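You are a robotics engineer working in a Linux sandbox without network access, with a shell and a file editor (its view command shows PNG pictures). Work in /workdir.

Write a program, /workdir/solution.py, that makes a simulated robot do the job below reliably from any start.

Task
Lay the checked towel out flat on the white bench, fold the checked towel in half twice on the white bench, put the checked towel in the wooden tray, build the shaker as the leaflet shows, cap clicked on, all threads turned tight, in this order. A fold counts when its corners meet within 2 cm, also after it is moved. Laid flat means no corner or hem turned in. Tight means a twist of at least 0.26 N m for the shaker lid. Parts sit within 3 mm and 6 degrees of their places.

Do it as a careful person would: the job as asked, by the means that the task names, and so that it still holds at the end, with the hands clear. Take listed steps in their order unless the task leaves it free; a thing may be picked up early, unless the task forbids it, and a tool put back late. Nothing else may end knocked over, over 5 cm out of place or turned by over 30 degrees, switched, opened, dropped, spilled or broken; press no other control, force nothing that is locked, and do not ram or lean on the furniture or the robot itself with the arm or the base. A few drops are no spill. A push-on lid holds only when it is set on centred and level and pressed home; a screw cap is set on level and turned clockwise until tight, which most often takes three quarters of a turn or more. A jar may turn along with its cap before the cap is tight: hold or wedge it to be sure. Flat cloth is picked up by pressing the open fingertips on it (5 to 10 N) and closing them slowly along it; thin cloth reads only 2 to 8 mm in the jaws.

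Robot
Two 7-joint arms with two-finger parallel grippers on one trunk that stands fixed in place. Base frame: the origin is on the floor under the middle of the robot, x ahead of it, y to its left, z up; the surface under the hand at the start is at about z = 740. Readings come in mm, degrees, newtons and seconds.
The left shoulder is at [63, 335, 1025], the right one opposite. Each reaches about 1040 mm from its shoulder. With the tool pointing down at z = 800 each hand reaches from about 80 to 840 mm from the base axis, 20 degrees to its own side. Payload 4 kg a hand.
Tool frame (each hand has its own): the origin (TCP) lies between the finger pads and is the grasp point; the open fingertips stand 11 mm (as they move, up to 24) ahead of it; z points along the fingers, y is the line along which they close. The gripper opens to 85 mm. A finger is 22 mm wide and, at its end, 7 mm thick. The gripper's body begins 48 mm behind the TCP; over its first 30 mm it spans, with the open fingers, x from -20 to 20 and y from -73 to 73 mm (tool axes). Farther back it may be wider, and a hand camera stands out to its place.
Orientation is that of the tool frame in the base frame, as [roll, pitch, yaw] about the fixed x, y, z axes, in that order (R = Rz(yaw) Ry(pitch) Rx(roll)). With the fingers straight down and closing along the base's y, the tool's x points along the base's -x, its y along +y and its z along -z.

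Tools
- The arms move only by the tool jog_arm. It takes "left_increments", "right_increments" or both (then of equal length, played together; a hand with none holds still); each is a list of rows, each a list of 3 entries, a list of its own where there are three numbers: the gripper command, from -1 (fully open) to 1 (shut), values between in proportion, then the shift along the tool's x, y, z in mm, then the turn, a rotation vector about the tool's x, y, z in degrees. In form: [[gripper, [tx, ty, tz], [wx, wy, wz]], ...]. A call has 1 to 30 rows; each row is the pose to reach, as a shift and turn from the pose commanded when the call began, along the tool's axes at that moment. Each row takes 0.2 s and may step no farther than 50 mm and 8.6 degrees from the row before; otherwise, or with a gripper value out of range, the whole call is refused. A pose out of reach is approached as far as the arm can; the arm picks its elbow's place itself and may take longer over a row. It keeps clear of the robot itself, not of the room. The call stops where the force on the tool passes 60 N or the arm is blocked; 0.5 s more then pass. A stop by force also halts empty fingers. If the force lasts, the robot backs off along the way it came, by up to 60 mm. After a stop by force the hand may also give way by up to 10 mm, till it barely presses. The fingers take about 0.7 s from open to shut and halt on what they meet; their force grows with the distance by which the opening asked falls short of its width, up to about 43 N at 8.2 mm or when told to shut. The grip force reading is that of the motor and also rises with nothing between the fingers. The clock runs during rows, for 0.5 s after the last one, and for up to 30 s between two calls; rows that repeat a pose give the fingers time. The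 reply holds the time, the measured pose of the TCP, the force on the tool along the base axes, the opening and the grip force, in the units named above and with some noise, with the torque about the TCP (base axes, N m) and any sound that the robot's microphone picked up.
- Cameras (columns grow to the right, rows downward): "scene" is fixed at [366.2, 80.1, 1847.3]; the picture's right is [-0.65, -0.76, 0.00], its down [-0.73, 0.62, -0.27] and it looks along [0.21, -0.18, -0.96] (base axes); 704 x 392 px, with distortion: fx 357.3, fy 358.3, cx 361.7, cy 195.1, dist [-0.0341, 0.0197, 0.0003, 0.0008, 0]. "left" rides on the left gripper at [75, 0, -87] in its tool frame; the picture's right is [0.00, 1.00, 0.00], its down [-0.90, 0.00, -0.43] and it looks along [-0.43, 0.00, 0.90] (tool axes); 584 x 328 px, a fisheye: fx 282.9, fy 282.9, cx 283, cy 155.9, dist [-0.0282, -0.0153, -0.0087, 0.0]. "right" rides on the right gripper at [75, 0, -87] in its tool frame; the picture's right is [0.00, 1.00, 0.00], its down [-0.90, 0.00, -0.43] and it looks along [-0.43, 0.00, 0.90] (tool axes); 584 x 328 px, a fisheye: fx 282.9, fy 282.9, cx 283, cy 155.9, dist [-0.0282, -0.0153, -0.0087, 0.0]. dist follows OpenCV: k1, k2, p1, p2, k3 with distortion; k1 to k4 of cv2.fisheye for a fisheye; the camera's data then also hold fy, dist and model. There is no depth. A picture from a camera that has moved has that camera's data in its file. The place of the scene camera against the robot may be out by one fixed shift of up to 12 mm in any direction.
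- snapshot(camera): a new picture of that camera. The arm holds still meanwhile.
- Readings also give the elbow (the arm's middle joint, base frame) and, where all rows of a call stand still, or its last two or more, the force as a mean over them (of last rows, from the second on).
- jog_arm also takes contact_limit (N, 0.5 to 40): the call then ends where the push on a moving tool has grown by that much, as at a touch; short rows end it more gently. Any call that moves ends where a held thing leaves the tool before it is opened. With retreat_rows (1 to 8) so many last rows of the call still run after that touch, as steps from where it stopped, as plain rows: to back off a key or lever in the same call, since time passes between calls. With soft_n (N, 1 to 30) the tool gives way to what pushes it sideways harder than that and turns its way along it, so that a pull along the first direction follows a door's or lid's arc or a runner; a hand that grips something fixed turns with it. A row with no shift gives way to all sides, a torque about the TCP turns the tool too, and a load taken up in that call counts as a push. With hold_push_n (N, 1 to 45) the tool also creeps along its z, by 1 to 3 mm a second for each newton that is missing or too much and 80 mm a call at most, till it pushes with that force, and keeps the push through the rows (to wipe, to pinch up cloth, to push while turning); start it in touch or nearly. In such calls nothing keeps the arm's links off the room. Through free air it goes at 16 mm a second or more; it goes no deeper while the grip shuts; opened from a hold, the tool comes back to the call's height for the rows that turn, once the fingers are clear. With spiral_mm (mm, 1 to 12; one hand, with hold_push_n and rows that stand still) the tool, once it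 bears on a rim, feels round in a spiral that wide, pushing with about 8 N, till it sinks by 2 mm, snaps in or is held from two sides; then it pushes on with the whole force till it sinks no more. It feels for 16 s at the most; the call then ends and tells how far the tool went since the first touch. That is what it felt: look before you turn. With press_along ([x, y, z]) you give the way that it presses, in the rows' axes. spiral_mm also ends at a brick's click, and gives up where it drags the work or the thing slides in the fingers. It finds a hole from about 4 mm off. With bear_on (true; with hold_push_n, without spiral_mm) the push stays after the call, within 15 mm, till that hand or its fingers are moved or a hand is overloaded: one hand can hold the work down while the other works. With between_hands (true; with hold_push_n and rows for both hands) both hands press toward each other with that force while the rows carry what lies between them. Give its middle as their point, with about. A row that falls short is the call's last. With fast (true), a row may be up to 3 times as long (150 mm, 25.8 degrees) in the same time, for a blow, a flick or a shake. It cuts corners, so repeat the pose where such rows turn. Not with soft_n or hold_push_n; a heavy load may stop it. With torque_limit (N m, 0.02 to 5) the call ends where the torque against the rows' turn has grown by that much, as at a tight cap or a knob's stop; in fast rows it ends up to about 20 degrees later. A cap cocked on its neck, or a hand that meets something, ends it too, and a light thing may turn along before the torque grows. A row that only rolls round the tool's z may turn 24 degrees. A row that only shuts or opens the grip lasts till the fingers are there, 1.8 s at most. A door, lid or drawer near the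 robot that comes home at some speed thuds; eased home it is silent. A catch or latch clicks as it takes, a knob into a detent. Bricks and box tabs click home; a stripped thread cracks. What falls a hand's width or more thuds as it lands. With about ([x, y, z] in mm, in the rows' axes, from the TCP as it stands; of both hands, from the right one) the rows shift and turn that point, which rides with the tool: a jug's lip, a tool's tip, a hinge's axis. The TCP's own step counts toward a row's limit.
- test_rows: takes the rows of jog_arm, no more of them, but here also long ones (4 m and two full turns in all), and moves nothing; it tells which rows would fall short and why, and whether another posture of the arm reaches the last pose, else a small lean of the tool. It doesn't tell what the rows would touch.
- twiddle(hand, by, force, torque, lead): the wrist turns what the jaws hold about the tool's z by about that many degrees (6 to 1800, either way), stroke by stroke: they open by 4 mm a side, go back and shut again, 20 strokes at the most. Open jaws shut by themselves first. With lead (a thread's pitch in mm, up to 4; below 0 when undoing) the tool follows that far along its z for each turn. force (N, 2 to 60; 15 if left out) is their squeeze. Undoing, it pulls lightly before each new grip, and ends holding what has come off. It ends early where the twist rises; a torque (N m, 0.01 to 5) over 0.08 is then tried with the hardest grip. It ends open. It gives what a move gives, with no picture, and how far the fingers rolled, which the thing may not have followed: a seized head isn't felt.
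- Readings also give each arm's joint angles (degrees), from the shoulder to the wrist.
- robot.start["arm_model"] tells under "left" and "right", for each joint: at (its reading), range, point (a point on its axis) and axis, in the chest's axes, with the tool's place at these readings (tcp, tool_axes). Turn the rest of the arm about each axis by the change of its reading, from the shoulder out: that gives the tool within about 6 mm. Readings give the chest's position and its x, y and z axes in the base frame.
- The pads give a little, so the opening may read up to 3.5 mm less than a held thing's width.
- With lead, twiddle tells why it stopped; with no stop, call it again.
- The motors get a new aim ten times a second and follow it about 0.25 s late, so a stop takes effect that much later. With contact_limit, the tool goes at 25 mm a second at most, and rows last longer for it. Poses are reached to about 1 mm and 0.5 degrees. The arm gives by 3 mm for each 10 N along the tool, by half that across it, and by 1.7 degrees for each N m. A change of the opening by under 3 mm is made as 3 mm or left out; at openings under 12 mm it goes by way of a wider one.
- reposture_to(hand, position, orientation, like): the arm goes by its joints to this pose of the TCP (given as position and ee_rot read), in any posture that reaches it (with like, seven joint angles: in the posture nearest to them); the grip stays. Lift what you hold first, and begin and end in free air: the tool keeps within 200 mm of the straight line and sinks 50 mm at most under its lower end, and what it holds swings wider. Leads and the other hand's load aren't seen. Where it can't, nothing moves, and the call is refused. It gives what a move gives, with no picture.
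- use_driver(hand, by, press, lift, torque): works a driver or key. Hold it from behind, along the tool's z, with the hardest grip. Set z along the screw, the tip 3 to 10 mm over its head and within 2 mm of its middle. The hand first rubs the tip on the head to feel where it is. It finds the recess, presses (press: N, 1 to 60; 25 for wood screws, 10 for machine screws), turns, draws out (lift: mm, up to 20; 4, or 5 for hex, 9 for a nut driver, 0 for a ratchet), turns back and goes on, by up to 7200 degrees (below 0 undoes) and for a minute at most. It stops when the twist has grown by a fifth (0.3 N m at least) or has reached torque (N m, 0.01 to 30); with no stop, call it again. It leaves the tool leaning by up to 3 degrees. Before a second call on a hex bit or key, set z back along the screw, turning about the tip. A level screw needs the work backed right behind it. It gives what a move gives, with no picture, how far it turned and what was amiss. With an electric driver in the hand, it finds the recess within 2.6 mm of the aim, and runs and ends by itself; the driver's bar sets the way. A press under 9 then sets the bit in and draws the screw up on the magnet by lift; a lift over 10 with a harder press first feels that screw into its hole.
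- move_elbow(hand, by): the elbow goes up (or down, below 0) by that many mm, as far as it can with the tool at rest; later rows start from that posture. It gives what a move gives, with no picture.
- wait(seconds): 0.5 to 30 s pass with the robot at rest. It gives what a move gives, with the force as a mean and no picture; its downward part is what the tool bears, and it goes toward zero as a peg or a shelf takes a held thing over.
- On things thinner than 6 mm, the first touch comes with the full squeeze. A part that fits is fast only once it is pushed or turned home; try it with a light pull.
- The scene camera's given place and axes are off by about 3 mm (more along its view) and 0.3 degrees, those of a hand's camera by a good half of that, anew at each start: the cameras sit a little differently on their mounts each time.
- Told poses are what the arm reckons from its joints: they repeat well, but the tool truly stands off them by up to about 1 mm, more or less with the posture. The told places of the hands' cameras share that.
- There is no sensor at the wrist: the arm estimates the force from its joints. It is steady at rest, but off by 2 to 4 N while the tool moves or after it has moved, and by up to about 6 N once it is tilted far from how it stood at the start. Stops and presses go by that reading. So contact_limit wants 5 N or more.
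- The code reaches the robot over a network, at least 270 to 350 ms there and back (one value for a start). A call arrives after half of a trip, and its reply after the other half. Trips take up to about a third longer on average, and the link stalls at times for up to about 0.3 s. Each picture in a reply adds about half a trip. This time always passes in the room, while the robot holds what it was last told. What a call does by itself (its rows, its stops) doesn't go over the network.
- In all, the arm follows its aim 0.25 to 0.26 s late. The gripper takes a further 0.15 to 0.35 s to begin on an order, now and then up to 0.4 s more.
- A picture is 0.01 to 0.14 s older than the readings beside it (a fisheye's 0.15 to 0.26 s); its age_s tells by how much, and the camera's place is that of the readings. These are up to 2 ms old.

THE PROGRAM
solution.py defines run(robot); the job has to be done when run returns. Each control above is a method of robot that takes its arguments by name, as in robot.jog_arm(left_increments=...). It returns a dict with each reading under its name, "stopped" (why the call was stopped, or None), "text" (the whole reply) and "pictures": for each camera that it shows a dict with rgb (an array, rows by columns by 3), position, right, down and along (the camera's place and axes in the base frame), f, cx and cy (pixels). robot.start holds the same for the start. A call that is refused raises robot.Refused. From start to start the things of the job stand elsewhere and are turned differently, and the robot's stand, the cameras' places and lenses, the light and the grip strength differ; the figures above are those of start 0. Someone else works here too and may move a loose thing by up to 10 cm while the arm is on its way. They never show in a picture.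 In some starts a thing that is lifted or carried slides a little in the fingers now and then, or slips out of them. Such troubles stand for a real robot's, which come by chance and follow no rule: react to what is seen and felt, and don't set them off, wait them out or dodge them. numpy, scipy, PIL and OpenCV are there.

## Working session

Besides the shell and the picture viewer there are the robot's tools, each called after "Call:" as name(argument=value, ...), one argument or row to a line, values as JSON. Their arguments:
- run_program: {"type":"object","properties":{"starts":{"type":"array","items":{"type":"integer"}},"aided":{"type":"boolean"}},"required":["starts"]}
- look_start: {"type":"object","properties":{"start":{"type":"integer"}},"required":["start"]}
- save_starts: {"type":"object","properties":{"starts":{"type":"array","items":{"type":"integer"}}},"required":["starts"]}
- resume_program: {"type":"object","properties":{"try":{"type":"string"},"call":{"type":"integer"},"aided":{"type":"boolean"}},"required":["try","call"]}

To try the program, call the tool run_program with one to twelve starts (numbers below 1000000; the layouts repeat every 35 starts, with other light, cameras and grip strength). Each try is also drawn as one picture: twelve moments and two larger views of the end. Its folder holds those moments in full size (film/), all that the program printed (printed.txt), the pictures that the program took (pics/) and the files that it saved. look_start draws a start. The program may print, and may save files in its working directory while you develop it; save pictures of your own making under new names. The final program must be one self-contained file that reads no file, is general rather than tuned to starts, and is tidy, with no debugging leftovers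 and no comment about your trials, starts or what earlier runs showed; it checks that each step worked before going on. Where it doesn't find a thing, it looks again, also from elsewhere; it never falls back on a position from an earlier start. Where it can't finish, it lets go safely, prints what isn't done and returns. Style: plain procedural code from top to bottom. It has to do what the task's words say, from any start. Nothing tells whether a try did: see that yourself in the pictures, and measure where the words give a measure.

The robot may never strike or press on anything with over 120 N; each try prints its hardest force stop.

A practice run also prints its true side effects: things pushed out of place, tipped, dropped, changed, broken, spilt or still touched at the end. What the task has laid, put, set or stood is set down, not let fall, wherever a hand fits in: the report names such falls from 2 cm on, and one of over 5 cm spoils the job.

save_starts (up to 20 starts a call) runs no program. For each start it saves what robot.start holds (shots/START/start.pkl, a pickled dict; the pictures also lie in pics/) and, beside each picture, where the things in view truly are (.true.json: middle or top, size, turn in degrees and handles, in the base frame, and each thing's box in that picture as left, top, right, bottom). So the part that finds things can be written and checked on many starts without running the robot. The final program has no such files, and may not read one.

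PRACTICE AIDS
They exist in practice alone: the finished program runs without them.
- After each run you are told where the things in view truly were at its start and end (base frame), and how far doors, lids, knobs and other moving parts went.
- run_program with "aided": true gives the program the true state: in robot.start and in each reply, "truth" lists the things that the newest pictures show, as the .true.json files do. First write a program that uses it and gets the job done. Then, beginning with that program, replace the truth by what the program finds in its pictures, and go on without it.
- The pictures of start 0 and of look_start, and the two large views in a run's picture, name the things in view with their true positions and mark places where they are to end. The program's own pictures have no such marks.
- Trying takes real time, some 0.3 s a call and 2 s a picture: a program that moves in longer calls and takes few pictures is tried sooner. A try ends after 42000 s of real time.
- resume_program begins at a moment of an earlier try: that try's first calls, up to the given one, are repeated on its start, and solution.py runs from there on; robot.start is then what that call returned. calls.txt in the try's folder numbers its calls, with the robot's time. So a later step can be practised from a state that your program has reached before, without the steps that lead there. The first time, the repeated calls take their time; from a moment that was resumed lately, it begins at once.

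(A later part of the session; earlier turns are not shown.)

View /tmp/v.png

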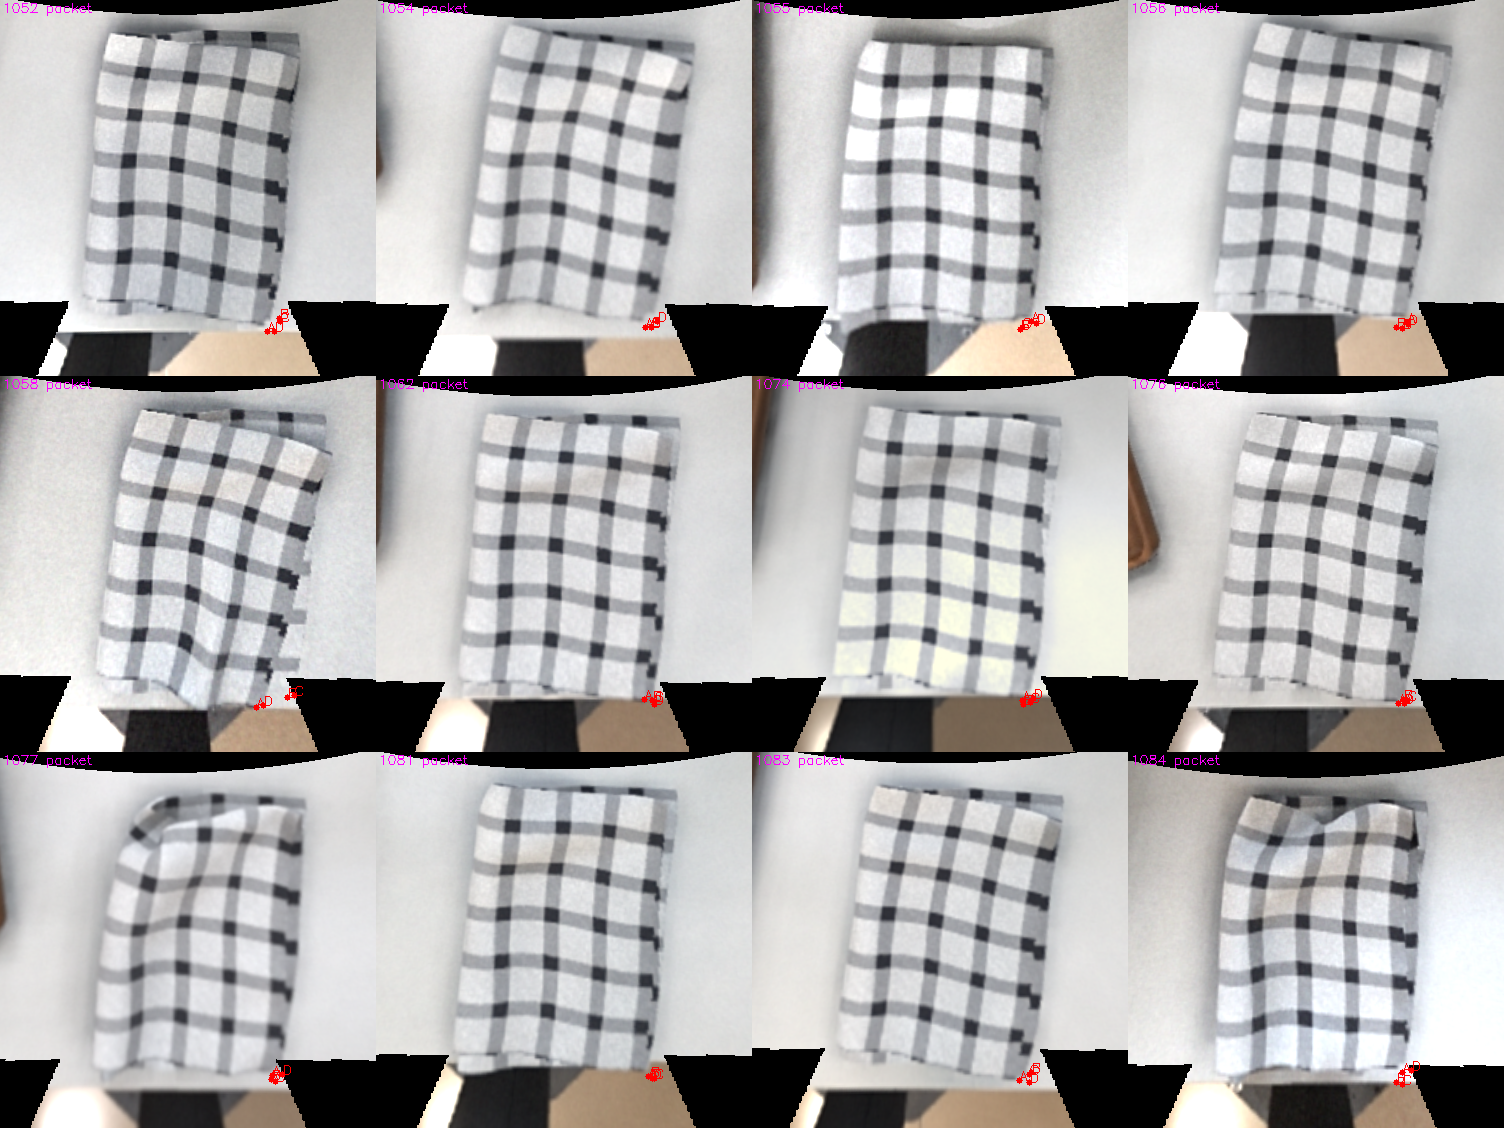

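```bash
cd /workdir; ls; wc -l src/*.py; ls runs | tail -15; ls /tmp/*.py | head -50
```

```text
base.py
build.py
c2.py
c3.py
c4.py
cloth.py
ds.py
ed.py
elb.py
eyes.py
eyes2.py
final_035.py
ld.py
lg.sh
lg2.sh
lib0.py
mkwhich.py
mock.py
mock2.py
mont.py
old_solution_029.py
ov.py
ov2.py
pics
pv.py
runs
see.py
sh.py
shl.sh
shots
sm.py
sm2.py
sm3.py
solution.py
src
start0
t1.py
t10.py
t11.py
t12.py
t13.py
t14.py
t15.py
t16.py
t17.py
t18.py
t19.py
t2.py
t20.py
t21.py
t3.py
t4.py
t5.py
t6.py
t7.py
t8.py
t9.py
tc.py
vt.py
vt1.py
vt2.py
vt3.py
vt4.py
vt5.py
vt6.py
which.py
  240 src/a_motion.py
  379 src/b_eyes.py
  563 src/c_towel.py
  541 src/d_shaker.py
    3 src/variants.py
  150 src/z_dev.py
 1876 total
041_start9
042_start1
042_start17
043_start1052
043_start1054
043_start1055
043_start1056
043_start1058
043_start1062
043_start1074
043_start1076
043_start1077
043_start1081
043_start1083
043_start1084
/tmp/a1.py
/tmp/a2.py
/tmp/a3.py
/tmp/a4.py
/tmp/a5.py
/tmp/a6.py
/tmp/b1.py
/tmp/b2.py
/tmp/b3.py
/tmp/b4.py
/tmp/b5.py
/tmp/b6.py
/tmp/b7.py
/tmp/c1.py
/tmp/c2.py
/tmp/c3.py
/tmp/c4.py
/tmp/chk.py
/tmp/d1.py
/tmp/d2.py
/tmp/d3.py
/tmp/d4.py
/tmp/d5.py
/tmp/e1.py
/tmp/e2.py
/tmp/e40.py
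/tmp/e41.py
/tmp/e42.py
/tmp/ed36.py
/tmp/ed36b.py
/tmp/ed39.py
/tmp/ed42.py
/tmp/ed42b.py
/tmp/ed42c.py
/tmp/f1.py
/tmp/f2.py
/tmp/f3.py
/tmp/f4.py
/tmp/f5.py
/tmp/f6.py
/tmp/f7.py
/tmp/f8.py
/tmp/fin.py
/tmp/g1.py
/tmp/h1.py
/tmp/k.py
/tmp/k1.py
/tmp/k2.py
/tmp/k3.py
/tmp/lat.py
```

```bash
cd /workdir; cat src/a_motion.py
```

```text
"""Lays the towel flat, folds it twice, puts it in the tray and builds the shaker. Units: mm, degrees, newtons."""
import math
import re

import cv2
import numpy as np
from scipy.optimize import least_squares, minimize
from scipy.spatial.transform import Rotation

TOP = 740.0
UP = np.array([0.0, 0.0, 1.0])
HANDS = ("left", "right")
SHOULDER = {"left": np.array([63.0, 335.0, 1025.0]), "right": np.array([63.0, -335.0, 1025.0])}
UPRIGHT = (0, 0, 0)

now = {}    # the robot, its last reply, what it has heard, and the opening last asked of each hand
aim = {}    # the yaw and tilt with which each hand carries the cloth
scene = {}  # what the cameras have found


class Trouble(Exception):
    """A step has not worked."""


# ---------------------------------------------------------------- geometry

def unit(v):
    return np.array(v, float) / np.linalg.norm(v)


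def heading(angle):
    return np.array([math.cos(math.radians(angle)), math.sin(math.radians(angle)), 0.0])


def bearing(v):
    return math.degrees(math.atan2(v[1], v[0]))


def left_of(v):
    return np.array([-v[1], v[0]])


def turn(vector):
    return Rotation.from_rotvec(np.asarray(vector, float), degrees=True).as_matrix()


def turn_vector(r):
    return Rotation.from_matrix(r).as_rotvec(degrees=True)


def down(yaw):
    """Fingers straight down, with the hand's camera on the side that yaw points to."""
    return turn(UP * yaw) @ np.diag([1.0, -1.0, -1.0])


def yaw_across(direction, near):
    """The yaw nearest to near at which the fingers close along this direction."""
    return (bearing(direction) - near) % 180 - 90 + near


def tip_reach(opening):
    """How far the fingertips stand ahead of the TCP."""
    return math.sqrt(57 ** 2 - (opening / 2 - 5.5) ** 2) - 33


def wrist_span(hand, p, r):
    return np.linalg.norm(p - 309.5 * r[:, 2] - SHOULDER[hand])


def lean(hand, p, yaw, tilt=UPRIGHT, nearest=290):
    """Fingers down and tilted as asked, leant further where the wrist would be too far from the shoulder or too near."""
    axis, r, angle = heading(bearing(p - SHOULDER[hand]) - 90), turn(tilt) @ down(yaw), 0.0
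    while wrist_span(hand, p, turn(axis * angle) @ r) > 720 and angle < 75:
        angle += 0.5
    while wrist_span(hand, p, turn(axis * angle) @ r) < nearest and angle > -45:
        angle -= 0.5
    return turn(axis * angle) @ r


def by_tips(hand, tips, yaw, tilt=UPRIGHT, opening=0):
    """The pose that has the point between the fingertips at tips."""
    r = lean(hand, tips + 24 * UP, yaw, tilt)
    return tips - tip_reach(opening) * r[:, 2], r, opening


def by_finger(point, r, opening, side):
    """The pose that has the tip of one finger at this point; the other lies to this side along the tool's y."""
    return point - r[:, 2] * tip_reach(opening) + side * r[:, 1] * opening / 2, r, opening


def level_tilt(hand, tips, yaw):
    """The least tilt with which the hand reaches this place while its two fingertips stay level."""
    tilts = [heading(yaw + 90) * angle for angle in sorted(range(-15, 16), key=abs)]
    return next((tilt for tilt in tilts if wrist_span(hand, tips + 24 * UP, turn(tilt) @ down(yaw)) < 719), UPRIGHT)


def rolled(hand, tips, roll, least_pitch=0):
    """Fingers closing sideways and pointing to the left by roll."""
    for pitch in np.arange(least_pitch, 30.5, 0.5):
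        tilt = turn([roll, 0, 0]) @ turn([0, pitch, 0])
        r = tilt @ down(0)
        if wrist_span(hand, tips - 24 * r[:, 2], r) >= 262:
            break
    return lean(hand, tips + 24 * UP, 0, turn_vector(tilt), 240)


def line(p0, r0, p, r, opening, step=45, count=1):
    """The poses along a straight way, in at least count rows."""
    w = turn_vector(r @ r0.T)
    count = max(count, math.ceil(np.linalg.norm(p - p0) / step), math.ceil(np.linalg.norm(w) / 7.5))
    return [(p0 + (p - p0) * k / count, turn(w * k / count) @ r0, opening) for k in range(1, count + 1)]


def jaws_first(path):
    """The fingers follow an order later than the arm does, so they get theirs two rows early."""
    return [(p, r, later[2]) for (p, r, _), later in zip(path, path[2:] + path[-1:] * 2)]


def tool_pose(hand, angles):
    model = now["robot"].start["arm_model"][hand]
    r, p = np.eye(3), np.array(now["robot"].start["chest position"], float)
    for axis, point, at, angle in zip(model["axis"], model["point"], model["at"], angles):
        step = turn(unit(axis) * (angle - at))
        p, r = p + r @ (point - step @ point), r @ step
    return r @ model["tcp"] + p, r @ np.array(model["tool_axes"]).T


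def upright_posture(hand, p, r):
    """Joint angles for this pose with the elbow up."""
    model = now["robot"].start["arm_model"][hand]
    limits = np.array(model["range"])

    def miss(angles):
        position, orientation = tool_pose(hand, angles)
        return np.r_[position - p, 5 * turn_vector(orientation @ r.T), 0.05 * angles[2]]
    best = None
    for roll in (0, 110, -110):
        first = [bearing(p - SHOULDER[hand]) * model["axis"][0][2], 25, 0, 85, 0, 70, roll]
        fit = least_squares(miss, first, bounds=(limits[:, 0] + 3, limits[:, 1] - 3), max_nfev=40)
        if best is None or fit.cost < best.cost - 0.1:
            best = fit
        if best.cost < 0.05:
            break
    return best.x


# ---------------------------------------------------------------- readings and motion

def pos(hand):
    return np.array(now["reply"][hand + "_position"], float)


def rot(hand):
    return Rotation.from_euler("xyz", now["reply"][hand + "_ee_rot"], degrees=True).as_matrix()


def tip(hand, opening=0):
    return pos(hand) + tip_reach(opening) * rot(hand)[:, 2]


def gap(hand):
    return now["reply"][hand + "_finger_gap"]


def here(hand, opening, shift=(0, 0, 0)):
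    return pos(hand) + shift, rot(hand), opening


def call(control, **arguments):
    """Runs one of the robot's controls, and gives the reason why it stopped, or an empty text."""
    now["reply"] = reply = getattr(now["robot"], control)(**arguments)
    log_reply(control, arguments, reply)  #dev
    now["heard"] += "".join(re.findall(r"heard:.*", reply["text"]))
    stopped = reply["stopped"] or ""
    if "blocked" in stopped or "passed its limit" in stopped:
        raise Trouble("an arm met something on its way")
    return stopped


def rows_to(hand, path):
    p0, r0 = pos(hand), rot(hand)
    return [[float(np.clip(1 - opening / 42.5, -1, 1)), (r0.T @ (p - p0)).tolist(), turn_vector(r0.T @ r).tolist()]
            for p, r, opening in path]


def play(paths, **options):
    """Takes one hand or both through lists of (position, orientation, opening). Gives the reason for a stop."""
    fine = {hand: [here(hand, 0)] for hand in paths}
    for poses in zip(*paths.values()):
        count = max(len(line(*fine[hand][-1][:2], *pose, 48)) for hand, pose in zip(paths, poses))
        for hand, pose in zip(paths, poses):
            fine[hand] += line(*fine[hand][-1][:2], *pose, 48, count)
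    stopped = call("jog_arm", **{hand + "_increments": rows_to(hand, path[1:31]) for hand, path in fine.items()}, **options)
    now.update({hand: path[:31][-1][2] for hand, path in fine.items()})
    done = int(re.search(r"row (\d+)|$", stopped)[1] or 30)
    still_held = "left the tool" in stopped and all(gap(hand) > 0.4 for hand in paths)
    rest = {hand: path[done + 1:] for hand, path in fine.items() if path[done + 1:]}
    if stopped and not still_held:
        return stopped
    return play(rest, **options) if rest else ""


def move(hand, p, r=None, opening=None, step=45, **options):
    r, opening = rot(hand) if r is None else r, now[hand] if opening is None else opening
    return play({hand: line(pos(hand), rot(hand), np.array(p, float), r, opening, step)}, **options)


def glide(goals):
    """Straight ways for one hand or both, ending together."""
    play({hand: [goal] for hand, goal in goals.items()})


def swing(hand, p, r):
    """Goes to a pose by the joints, and ends with the elbow up."""
    p = np.array(p, float)
    try:
        call("reposture_to", hand=hand, position=p.tolist(), like=upright_posture(hand, p, r).tolist(),
             orientation=Rotation.from_matrix(r).as_euler("xyz", degrees=True).tolist())
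    except now["robot"].Refused:
        log("    >> REFUSED swing", hand, p.round())  #dev
        move(hand, p, r)


def jaws(hand, opening):
    play({hand: [here(hand, opening)]})


def sink(hand, z, limit=6):
    """Goes gently down to this height. Tells whether it touched something on the way."""
    return "changed by" in move(hand, np.r_[pos(hand)[:2], z], step=2.5, contact_limit=limit)


def bear(paths, newtons, **options):
    """Presses with this force over and above what the hands read in free air."""
    idle = np.mean([now["reply"][hand + "_force"][2] for hand in paths])
    return play(paths, hold_push_n=float(np.clip(newtons + idle, max(4, newtons - 3), min(45, newtons + 8))), **options)


def downward(hand):
    return (-rot(hand)[2]).tolist()
```

```bash
cd /workdir; cat src/z_dev.py; cat build.py; cat ed.py
```

```text
import time, traceback
LOG = open("log.txt", "w")
DEV = dict(n=0, pics=0, tag="", t0=time.time())
SHORT = {"wire mixing ball": "ball", "strainer": "strainer", "carry ring": "ring", "shaker lid": "lid", "spout cap": "cap", "shaker bottle": "bottle"}


class Cap(BaseException):
    pass


def log(*a):
    print(*a, file=LOG, flush=True)


def log_reply(control, arguments, reply):
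    DEV["n"] += 1
    if reply["t"] > CAP:
        raise Cap()
    who = [f.name for f in traceback.extract_stack()[:-2] if f.name not in ("play", "move", "call")][-2:]
    for h in HANDS:
        if arguments.get("hand") == h or h + "_increments" in arguments:
            log(DEV["n"], "t", reply["t"], h[0], reply[h + "_position"], [round(v) for v in reply[h + "_ee_rot"]], "F", reply[h + "_force"], "gap", reply[h + "_finger_gap"], reply[h + "_finger_force"], "q", [round(v) for v in reply[h + "_joint angles"]], "el", [round(v) for v in reply[h + "_elbow"]], "/".join(who), reply["stopped"] or "")
    for text in reply["text"].split("\n"):
        if text and not text.startswith(("t:", "left_", "right_", "chest", "left joints allow", "right joints allow", "hardest", "stops so far", "stopped")):
            log("    !!", text)


def mark(tag):
    DEV["tag"] = tag


def log_snap(hand, reply):
    DEV["n"] += 1
    log(DEV["n"], "snap", hand, gap(hand), DEV["tag"])
    for t in reply.get("truth", []):
        if t["name"] == "checked towel":
            log("   TW", DEV["tag"], DEV["n"], [[int(a) for a in c] for c in t["own_corners"]], t["lies_open"], t["top_z"])
        elif t["name"] in SHORT:
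            log("   AT", SHORT[t["name"]], t["centre"], t["tilt"], t["yaw"], t["foot_top_z"])
        elif t["name"] == "shaker leaflet":
            log("   LF", t["centre"], t["yaw"], t["tilt"])
        elif t["name"] == "linen tray":
            log("   TR", t["top"], t["yaw"] + 90)


def tw(tag, hand):
    mark(tag)
    snap(hand)
    mark("")


def which(robot):
    st = robot.start
    v = np.array(st["left_position"][:2] + st["right_position"][:2] + list(st["pictures"]["scene"]["position"]) + list(st["pictures"]["right"]["position"]) + list(st["pictures"]["left"]["position"]))
    s = min(TAB, key=lambda s: np.linalg.norm(np.array(TAB[s]) - v))
    return s if np.linalg.norm(np.array(TAB[s]) - v) < 2 else None


def dump_towel():
    p = np.array([scene["edge"] + 200, scene["middle"][1] - 280, 1000])
    rise(); swing("right", p, lean("right", p, 0))
    p = np.r_[scene["middle"] + [0, 100], 1000]
    move("left", np.r_[max(pos("left")[0], 380), pos("left")[1], 960]); swing("left", p, lean("left", p, -90)); jaws("left", 85)
    outline = towel_outline([snap("left")], scene["middle"], 330)
    if outline is not None and outline.mean(0)[1] < tray_rim(0, 500):
        c = outline[np.linalg.norm(outline - outline.mean(0), axis=1).argmin()]
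        pinch({"left": (c, -90)}, 60)
        sweep({"left": np.r_[c, 1130]}, 9)
        sweep({"left": np.r_[scene["tray"][0] + [0, 60], 1130]}, 9)
        sweep({"left": np.r_[scene["tray"][0] + [0, 40], 830]}, 8)
        let_go(["left"], 50, 160)


def trials(name, offsets):
    grip = None
    for off in offsets:
        if grip is None:
            grip = grasp(name)
            if not bring(name, grip, scene["work"]):
                grip = None
                continue
        work = scene["work"]
        scene["work"] = work + off
        ok = seat(name, grip)
        scene["work"] = work
        log("    >> TRIAL", name, off, ok)
        if ok:
            z = TOP + SEATS[name][0] + grip[2] + 0.3
            play({"right": [(np.r_[work + grip[:2], z], rot("right"), 72)] * 4 + [(np.r_[work + grip[:2], z], rot("right"), 0)] * 5})
            if off is offsets[-1]:
                jaws("right", 72); rise(); del loose[name]
                return
            move("right", pos("right") + 45 * UP, step=10)
        else:
            rise(TOP + 190 + grip[2])
            set_down(name, grip, side_place())
            grip = None


def trial_run(v):
    stand_bottle()
    fit("strainer", set_on)
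    true_up_camera()
    for name in ("ring", "lid"):
        if v.get(name):
            trials(name, v[name])


def cap_trial():
    stand_bottle()
    for k in range(CAPS):
        grip = grasp("cap")
        log("    >> TILT", scene["tilt"])
        tip_over(grip)
    locate("cap")


def dev_run(steps):
    s = which(now["robot"])
    v = VARIANTS.get(s, {})
    globals().update(v)
    log("    >> variant", s, v)
    try:
        try:
            if v.get("SKIP"):
                make_room(find_scene())
                raise Trouble("skipped")
            for name, step in steps[:4]:
                log("    >> STEP", name, now["reply"]["t"])
                step()
        except Trouble as e:
            log("    !! TROUBLE", e, [f.name for f in traceback.extract_tb(e.__traceback__)])
            print("TROUBLE", e)
            if not v.get("SKIP"):
                tw("trouble", "left"); snap("right")
                let_go_safely()
            if not TOWEL_ONLY:
                dump_towel()
        if not TOWEL_ONLY:
            log("    >> STEP shaker", now["reply"]["t"])
            cap_trial() if v.get("CAPS") else trial_run(v) if v.get("ring") or v.get("lid") else build_shaker()
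        log("    >> STEP end", now["reply"]["t"])
    except Cap:
        log("    !! CAP")
    except Exception as e:
        log("    !! EXC", traceback.format_exc())
        print("EXC", traceback.format_exc().split("\n")[-2][:100])
        let_go_safely()
import sys,re
src=''.join(open('/workdir/src/'+f).read() for f in('a_motion.py','b_eyes.py','c_towel.py','d_shaker.py'))
if sys.argv[1]=='dev':
    src+=open('/workdir/src/z_dev.py').read()+'\n\n'+open('/workdir/which.py').readline()+open('/workdir/src/variants.py').read()
else:
    src=''.join(l for l in src.splitlines(True) if not l.rstrip().endswith('#dev'))
open(sys.argv[2] if len(sys.argv)>2 else '/workdir/solution.py','w').write(src)
def sub(f,a,b):
    s=open(f).read(); assert s.count(a)>=1,(f,a[:60]); open(f,'w').write(s.replace(a,b,1))
def between(f,a,b,new):
    s=open(f).read(); i=s.index(a); j=s.index(b,i); open(f,'w').write(s[:i]+new+s[j:])
A='/workdir/src/a_motion.py';C='/workdir/src/c_towel.py';B='/workdir/src/b_eyes.py';D='/workdir/src/d_shaker.py';Z='/workdir/src/z_dev.py'
```

```bash
cd /workdir; cat src/b_eyes.py
```

```text
# ---------------------------------------------------------------- pictures

PITCH = 39.0  # of the towel's checks


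def bent(pic, angle):
    """Distance from the picture's centre, in focal lengths, of a ray at this angle to the camera's axis."""
    k = pic["dist"]
    return angle * (1 + k[0] * angle ** 2 + k[1] * angle ** 4 + k[2] * angle ** 6 + k[3] * angle ** 8)


def project(pic, points):
    d = np.asarray(points, float) - pic["position"]
    x, y, z = d @ np.array(pic["right"]), d @ np.array(pic["down"]), d @ np.array(pic["along"])
    r = np.hypot(x, y) + 1e-9
    scale = bent(pic, np.minimum(np.arctan2(r, z), 1.3)) / r
    return np.stack([pic["cx"] + pic["f"] * scale * x, pic["cy"] + pic["fy"] * scale * y], -1)


def prepared(pic, opening):
    """A hand camera's picture with the bench scaled to white, and with the pixels that the fingers leave free."""
    rgb = pic["rgb"].astype(np.float32)
    middle = rgb[:190, 70:-70].reshape(-1, 3)
    low, high = np.percentile(middle.min(1), (55, 92))
    white = np.median(middle[(middle.min(1) >= low) & (middle.min(1) <= high)], 0)
    y, x = np.indices(rgb.shape[:2])
    x, y = (x - pic["cx"]) / pic["f"], (y - pic["cy"]) / pic["fy"]
    angles = np.linspace(0, 1.3, 100)
    angle = np.interp(np.hypot(x, y), bent(pic, angles), angles)
    z = np.hypot(x, y) / np.tan(angle + 1e-9) + 1e-9
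    back = np.maximum(0.90 * y + 0.43 * z, 1e-6)
    ahead = 64 * (0.90 * z - 0.43 * y) / back - 87
    aside = abs(x) / back
    finger = (86 * aside > opening / 2 - 4) & ((64 * aside < opening / 2 + 14) | (ahead < -14))
    hidden = (ahead < -38) | (ahead < tip_reach(opening) + 3) & finger
    return dict(pic, rgb=rgb / white, free=~hidden & (angle < 0.98))


def snap(hand):
    reply = now["robot"].snapshot(camera=hand)
    log_snap(hand, reply)  #dev
    return prepared(reply["pictures"][hand], gap(hand))


def sample(pic, points, image=None):
    """The picture's values at a grid of points; nan where it does not show them."""
    uv = project(pic, points).astype(np.float32)
    image = (pic["rgb"] if image is None else image).astype(np.float32)
    image[~pic["free"]] = math.nan
    return cv2.remap(image, uv[..., 0], uv[..., 1], cv2.INTER_LINEAR, borderValue=(math.nan,) * 3)


def grid(centre, half, z, step):
    a = np.arange(-half, half + step / 2, step)
    x, y = np.meshgrid(centre[0] + a, centre[1] + a, indexing="ij")
    return np.stack([x, y, np.full_like(x, z)], -1)


def disc(mm, step=2.0):
    n = int(mm / step) | 1
    return cv2.getStructuringElement(cv2.MORPH_ELLIPSE, (n, n))


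def ramp(v, low, high):
    return np.clip((v - low) / (high - low), 0, 1).astype(np.float32)


def hue(pic, name):
    """How much each pixel has the colour of a thing, from 0 to 1."""
    rgb = cv2.GaussianBlur(pic["rgb"], (0, 0), 0.7)
    r, g, b = np.moveaxis(rgb / (rgb.sum(-1, keepdims=True) + 0.15), -1, 0)
    if name == "cap":
        return ramp(g - b, 0.06, 0.2) * ramp(g - r, 0.0, 0.04)
    if name == "ring":
        return cv2.morphologyEx(ramp(r - b, 0.08, 0.3) * ramp(r - g, 0.04, 0.14), cv2.MORPH_TOPHAT, disc(44))
    if name == "lid":
        return ramp(b - r, 0.08, 0.2) * ramp(b - g, 0.04, 0.1)
    if name == "bottle":
        return ramp(np.minimum(g, b) - r, 0.02, 0.06) * ramp(g - b, -0.07, -0.04)
    if name == "tray":
        return ramp(r - b, 0.08, 0.16) * ramp(g - b, 0.0, 0.03)
    plain = 1 - ramp(np.ptp(rgb, axis=-1) / (rgb.mean(-1) + 0.1), 0.25, 0.45)
    if name == "strainer":
        return np.log(rgb.mean(-1) + 0.1) * plain
    grey = np.log(rgb.mean(-1) + 0.1)
    return np.minimum(abs(grey - cv2.medianBlur(grey, 5)) + abs(grey - cv2.GaussianBlur(grey, (0, 0), 2)) / 2, 0.15) * cv2.erode(plain, disc(14)) / 0.15


def band(inner, outer, step, reach):
    r = np.linalg.norm(grid((0, 0), reach, 0, step), axis=-1)
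    k = ramp(r, inner - step / 2, inner + step / 2) ** (inner > 0) * (1 - ramp(r, outer - step / 2, outer + step / 2))
    return k / k.sum()


LOOKS = {"ball": (19, (9, 18), (23, 28), 0.2), "strainer": (22, (20, 25), (8, 17), 0.45), "ring": (6, (26, 30), (14, 23), 0.3),
         "lid": (14, (0, 29), (33, 39), 0.5), "cap": (10, (0, 13), (16, 21), 0.5)}


def spot(pic, name, centre, half, foot=TOP + 4, allowed=None):
    """The best match of a small part in a picture: its place and how clear it is (1 is the least that counts)."""
    height, inside, outside, least = LOOKS[name]
    points = grid(centre, half + 42, foot + height, 1.5)
    like = sample(pic, points, hue(pic, name))
    seen = np.isfinite(like).astype(np.float32)
    plus, minus = band(*inside, 1.5, 42), band(*outside, 1.5, 42)
    mean = lambda image, kernel: cv2.filter2D(image, -1, kernel, borderType=cv2.BORDER_CONSTANT)
    like = np.nan_to_num(like)
    score = mean(like, plus) / (mean(seen, plus) + 1e-6) - mean(like, minus) / (mean(seen, minus) + 1e-6)
    good = (mean(seen, plus) > 0.9) & (mean(seen, minus) > 0.7) & (np.linalg.norm(points[..., :2] - centre[:2], axis=-1) < half)
    if allowed:
        good &= allowed(points)
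    score = np.where(good, score, 0)
    i, j = np.unravel_index(score.argmax(), score.shape)
    near = np.linalg.norm(points - points[i, j], axis=-1) < 7
    weight = np.maximum(score[near] - 0.85 * score[i, j], 0) + 1e-9
    return weight @ points[near][:, :2] / weight.sum(), score[i, j] / least


def loop_heading(pic, centre, z):
    """The direction in which the ring's loop stands out."""
    turns = np.arange(0, 360, 5)
    like = sample(pic, np.array([[np.r_[centre, z] + r * heading(a) for r in range(36, 56, 2)] for a in turns]), hue(pic, "ring"))
    return bearing(np.nansum(like, 1) @ np.array([heading(a) for a in turns]))


def cap_pose(pic, centre):
    """The cap's tilt and the heading of its axis: 90 where its outline is square, 180 where its dark hollow shows."""
    points = grid(centre, 24, TOP + 14, 0.5)
    green = np.float32(points[sample(pic, points, hue(pic, "cap")) > 0.5][:, :2])
    _, (first, second), angle = cv2.minAreaRect(green)
    shades = sample(pic, np.array([[np.r_[centre, TOP + 20] + r * heading(a) for a in range(0, 360, 15)] for r in (5, 11.5)]))
    inner, rim = np.median(shades[..., 1], 1)
    log("    >> cap pose", round(len(green) / 4 / (first + 0.5) / (second + 0.5), 2), round(first, 1), round(second, 1), round(angle), round(float(inner / rim), 2))  #dev
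    if len(green) / 4 > 0.84 * (first + 0.5) * (second + 0.5):
        return 90, (angle + 90 * (first < second)) % 180 - 90
    return 180 * (inner < 0.6 * rim), 0


def bottle_axis(tilt, az):
    return heading(az) * math.sin(math.radians(tilt)) + UP * math.cos(math.radians(tilt))


def bottle_middle(x, y, tilt):
    return np.array([x, y, TOP + 2 + 75 * math.cos(math.radians(tilt)) + 29 * math.sin(math.radians(tilt))])


def bottle_misfit(views, x, y, tilt, az):
    """How badly the outline of a bottle in this pose matches the teal in the pictures: -1 is a perfect match."""
    axis, side = bottle_axis(tilt, az), heading(az + 90)
    angles = np.linspace(0, 2 * math.pi, 24, endpoint=False)[:, None]
    circle = np.cos(angles) * side + np.sin(angles) * np.cross(axis, side)
    shell = bottle_middle(x, y, tilt) + np.vstack([r * circle + along * axis for along, r in ((-75, 29), (50, 29), (75, 26.5))])
    gain = total = 0
    for pic, like in views:
        outline = np.zeros(like.shape, np.uint8)
        cv2.fillConvexPoly(outline, cv2.convexHull(np.int32(project(pic, shell) * 16)), 255, cv2.LINE_AA, 4)
        outline = outline * pic["free"] / np.float32(255)
        gain += np.sum(outline * (2 * like - 1))
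        total += like.sum()
    return -gain / max(total, 1)


def bottle_pose(pics, centre, half, allowed):
    """Fits a cylinder to the teal: its middle, its tilt and the heading of its mouth."""
    points = grid(centre, half, TOP + 30, 3.0)
    views, blobs = [], []
    for pic in pics:
        like = hue(pic, "bottle") * pic["free"]
        blob = cv2.morphologyEx(np.uint8(like > 0.5), cv2.MORPH_CLOSE, disc(30))
        count, labels = cv2.connectedComponents(cv2.morphologyEx(blob, cv2.MORPH_OPEN, disc(30)))
        found = [(sample(pic, points, labels == k) > 0.5) & allowed(points) for k in range(1, count)]
        if found and max(map(np.sum, found)) > 150:
            k = np.argmax(list(map(np.sum, found)))
            contours = cv2.findContours(np.uint8(labels == k + 1), cv2.RETR_EXTERNAL, cv2.CHAIN_APPROX_SIMPLE)[0]
            body = cv2.drawContours(np.zeros_like(blob), contours, -1, 1, -1)
            views.append((pic, np.maximum(like * cv2.dilate(body, disc(14)), cv2.erode(body, disc(10)))))
            blobs.append((pic["position"][:2], points[found[k]][:, :2]))
    if not views:
        return None
    eye, blob = max(blobs, key=lambda b: len(b[1]))
    c = blob.mean(0)
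    az = bearing(np.linalg.svd(blob - c, full_matrices=False)[2][0])

    def fit(pose, start, steps):
        f = minimize(lambda v: bottle_misfit(views, *pose(v)), start, method="Nelder-Mead",
                     options=dict(initial_simplex=np.vstack([start, start + np.diag(steps)]), xatol=0.3, fatol=1e-3, maxfev=170))
        return f.fun, pose(f.x)
    fits = [fit(lambda v: (*v, 0, 0), c + (eye - c) * 0.2, (12, 12))]
    if fits[0][0] > -0.88:
        fits += [fit(lambda v: (*v[:2], np.clip(v[2], 50, 90), v[3]), np.r_[c, 80, a], (15, 15, -20, 12)) for a in (az, az + 180)]
    misfit, (x, y, tilt, az) = min(fits)
    middle = bottle_middle(x, y, tilt)
    if tilt > 78:
        ends = np.array([[middle + 20 * UP + heading(az) * way * k for k in range(52, 66)] for way in (1, -1)])
        shade = np.nanmean([np.nanmean(sample(pic, ends), (1, 2)) for pic, _ in views], 0)
        tilt, az = 90, az + 180 * (shade[0] < shade[1])
    return (middle, tilt, (az + 180) % 360 - 180) if misfit < -0.5 else None


def dark_checks(pic, z):
    """Where the dark squares of the towel's pattern lie."""
    points = grid(np.array(pic["position"]) + 60 * np.array(pic["along"]), 330, z, 2.0)
    grey = sample(pic, points).mean(-1)
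    seen = np.isfinite(grey)
    grey = cv2.GaussianBlur(np.where(seen, grey, 0.9), (0, 0), 1.3)
    lows = (grey <= cv2.erode(grey, np.ones((9, 9)))) & (cv2.erode(np.uint8(seen), np.ones((7, 7))) > 0)
    lows[:12] = lows[-12:] = lows[:, :12] = lows[:, -12:] = False
    angles = np.arange(24) * math.pi / 12
    found = []
    for i, j in np.argwhere(lows):
        ring = grey[np.round(i + 8 * np.cos(angles)).astype(int), np.round(j + 8 * np.sin(angles)).astype(int)]
        if grey[i, j] < 0.52 * np.median(ring) and np.percentile(ring, 20) > 1.45 * grey[i, j]:
            weight = np.maximum(0.6 * grey[i, j] + 0.4 * np.percentile(ring, 20) - grey[i - 4:i + 5, j - 4:j + 5], 0)
            found.append(np.tensordot(weight, points[i - 4:i + 5, j - 4:j + 5, :2]) / weight.sum())
    return found


def lattice(pics, z):
    """The largest patch of dark squares in rows and columns: {(row, column): place}, rows counted from the far one, columns from the right."""
    dots = []
    for pic in pics:
        for p in dark_checks(pic, z):
            twin = [k for k, q in enumerate(dots) if np.linalg.norm(p - q) < 14]
            if twin:
                dots[twin[0]] = (dots[twin[0]] + p) / 2
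            else:
                dots.append(p)
    dots = np.array(dots).reshape(-1, 2)
    best, tried = {}, set()
    for seed in range(len(dots)):
        d = dots - dots[seed]
        d = d[abs(np.linalg.norm(d, axis=1) - PITCH) < 5]
        if seed in tried or len(d) != 4:
            continue
        axes = np.array([d[d[:, 0].argmax()], d[d[:, 1].argmax()]])
        if abs(np.linalg.det(axes)) < 0.85 * PITCH ** 2 or axes[0, 0] < 0.85 * PITCH:
            continue
        cells, used, todo = {(0, 0): dots[seed]}, {seed}, [(0, 0)]
        for i, j in todo:
            for step in ((1, 0), (-1, 0), (0, 1), (0, -1)):
                cell = (i + step[0], j + step[1])
                miss = np.linalg.norm(dots - cells[i, j] - step @ axes, axis=1)
                k = miss.argmin()
                if cell not in cells and k not in used and miss[k] < 11:
                    cells[cell] = dots[k]
                    used.add(k)
                    todo.append(cell)
        tried |= used
        best = max(best, cells, key=len)
    if len(best) < 12:
        return {}
    index = np.array(list(best))
    right = max(range(index[:, 1].min(), index[:, 1].max()), key=lambda j: ((index[:, 1] >= j) & (index[:, 1] < j + 8)).sum() + 2 * (index[:, 1] == j).sum())
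    far = max((i for i in index[:, 0] if (index[:, 0] == i).sum() >= 5), default=index[:, 0].max())
    return {(far - i, j - right): p for (i, j), p in best.items() if i <= far and 0 <= j - right < 8}


def check_at(cells, row, column):
    """The place of a square, reckoned from the nearest ones seen, and the towel's two directions there."""
    index, places = np.array(list(cells), float), np.array(list(cells.values()))
    away = abs(index - [row, column]) @ [1, 1.5]
    weight = 1 / (1 + away[:, None] ** 2 / 9)
    axes = np.linalg.lstsq(np.c_[index, np.ones(len(index))] * weight, places * weight, rcond=None)[0][:2]
    k = away.argmin()
    return places[k] + ([row, column] - index[k]) @ axes, -unit(axes[0]), unit(axes[1])


def towel_outline(pics, centre, half):
    """Points of the bench that the towel covers."""
    points = grid(centre, half, TOP + 3, 2.0)
    dots = np.array([p for pic in pics for p in dark_checks(pic, TOP + 3)]).reshape(-1, 2)
    apart = np.linalg.norm(dots[:, None] - dots, axis=-1)
    dots = dots[(abs(apart - PITCH) < 6).sum(1) >= 2]
    cover = np.zeros(points.shape[:2], np.uint8)
    for i, j in np.int32((dots - points[0, 0, :2]) / 2):
        cv2.circle(cover, (j, i), 15, 1, -1)
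    count, labels, stats, _ = cv2.connectedComponentsWithStats(cover)
    if count < 2 or stats[1:, 4].max() < 5000:
        return None
    return points[labels == 1 + stats[1:, 4].argmax()][:, :2]


def line_strength(pics, origin, angle, xs, ys):
    """For lines across the bench at these distances from origin: the share of each that shows an edge."""
    x, y = np.meshgrid(xs, ys, indexing="ij")
    points = np.r_[origin, TOP] + x[..., None] * heading(angle) + y[..., None] * heading(angle + 90)
    shares = []
    for pic in pics:
        shade = cv2.GaussianBlur(np.log(sample(pic, points) + 0.1), (3, 5), 0)
        step = abs(np.gradient(shade, axis=0)).max(-1) / (xs[1] - xs[0])
        seen = np.isfinite(step)
        shares.append((np.where(seen, np.tanh(step / 0.03), 0).sum(1), seen.sum(1)))
    return sum(s[0] for s in shares) / np.maximum(sum(s[1] for s in shares), len(ys) / 2)


def front_edge(pics, y, near, far):
    """The x of the bench's front edge, between near and far: the last clear edge that runs right across."""
    found = []
    for pic in pics:
        xs = np.arange(near, far, 1.0)
        share = line_strength([pic], (0, y), 0, xs, np.arange(-130, 131, 3.0))
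        if share.max() > 0.6:
            k = np.flatnonzero(share > 0.85 * share.max())[-1]
            weight = np.maximum(share - 0.7 * share.max(), 0) * (abs(xs - xs[k]) < 9)
            found.append(weight @ xs / weight.sum())
    return np.mean(found) if found and np.ptp(found) < 12 else None


def leaflet_foot(pics, y, near, far):
    """The first long edge behind the work: a function that gives its x at any y."""
    xs = np.arange(near, far, 2.0)
    turns = np.arange(-24, 25, 1.5)
    share = np.array([line_strength(pics, (0, y) + heading(0)[:2] * near, a, xs - near, np.arange(-150, 151, 5.0)) for a in turns])
    if share.max() < 0.33:
        return lambda at: far + 0 * at
    best = share.max(1).argmax()
    x = xs[np.flatnonzero(share[best] > 0.5 * share.max())[0]]
    a = math.radians(turns[best])
    return lambda at: near + (x - near) / math.cos(a) - math.tan(a) * (at - y)


def tray_pose(pics, centre, edge):
    """The middle of the tray and the heading of its long side."""
    points = grid(centre, 360, TOP + 20, 4.0)
    likes = np.array([sample(pic, points, hue(pic, "tray")) for pic in pics])
    seen = np.isfinite(likes) & (points[..., 0] > edge + 15)
    like = np.where(seen, 2 * likes - 1, 0).sum(0) / np.maximum(seen.sum(0), 1)
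    plate = grid((0, 0), 200, 0, 4.0)
    best = (0,)
    for angle in np.arange(-45, 45, 1.5):
        out = np.maximum(abs(plate @ heading(angle)) - 145, abs(plate @ heading(angle + 90)) - 110)
        kernel = np.clip(-out / 2, -1, 1) * (out < 16) * np.where(out < -16, 0.3, 1)
        score = cv2.filter2D(np.float32(like), -1, np.float32(kernel / abs(kernel).sum()), borderType=cv2.BORDER_CONSTANT)
        i, j = np.unravel_index(score.argmax(), score.shape)
        best = max(best, (score[i, j], angle, i, j))
    return (points[best[2:]][:2], best[1]) if best[0] > 0.3 else None


def hem_reach(pics, cells):
    """How far the stripes run on beyond the far row of squares, column by column."""
    reach = []
    for column in range(8):
        p, u, w = check_at(cells, 0, column)
        points = np.array([[np.r_[p + u * k + w * s, TOP + 3] for s in range(-16, 17, 2)] for k in range(10, 46, 2)])
        pic = max(pics, key=lambda q: (np.isfinite(sample(q, points)).sum(), -np.linalg.norm(q["position"][:2] - p)))
        grey = sample(pic, points).mean(-1)
        sides = grey[:, -3:].mean(1) if column < 7 else grey[:, :3].mean(1)
        ended = grey[:, 5:12].min(1) > 0.8 * np.minimum(sides, grey[:, :3].mean(1))
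        reach.append(8 + 2 * np.argmax(np.r_[ended, True]))
    return np.array(reach)


def end_check(pic, guess, along, across, slack=6):
    """The square near guess that lies farthest along and across."""
    dots = [p for p in dark_checks(pic, TOP + 4) if np.linalg.norm(p - guess) < 125]
    paired = [p for p in dots if np.linalg.norm(p - guess) < 75
              and any(abs(np.linalg.norm(p - q) - PITCH) < slack and (p - q) @ along > 30 for q in dots)]
    return max(paired, key=lambda p: p @ (along + across), default=None)


def stripes_end(pic, start, along, outward):
    """How far outward from a line along the towel's side its first cross stripe ends; 0 where that does not show."""
    offsets = np.arange(-18, 22.0)
    points = np.array([[np.r_[start + along * k + outward * s, TOP + 3] for s in offsets] for k in np.arange(0, 60, 1.5)])
    grey = cv2.blur(np.log(sample(pic, points).mean(-1) + 0.05), (1, 3))
    dips = np.nan_to_num(np.minimum(grey[:-14], grey[14:]) - grey[7:-7]).max(0)
    striped = np.flatnonzero((dips[:-1] > 0.16) & (dips[1:] > 0.16))
    return offsets[striped[-1] + 1] if len(striped) and striped[-1] < len(offsets) - 3 else 0


def checks_shift(pics, place, expected):
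    """How far the squares about this place have moved from one picture to the other, if that is near what is expected."""
    before, after = (np.reshape(dark_checks(pic, TOP + 9), (-1, 2)) for pic in pics)
    steps = (after[:, None] - before[np.linalg.norm(before - place, axis=1) < 90]).reshape(-1, 2)
    steps = steps[np.linalg.norm(steps - expected, axis=1) < 18]
    log("    >> shift", np.round(expected), len(steps), np.median(steps, 0).round() if len(steps) else None)  #dev
    return np.median(steps, 0) if len(steps) >= 2 else np.array(expected)
```

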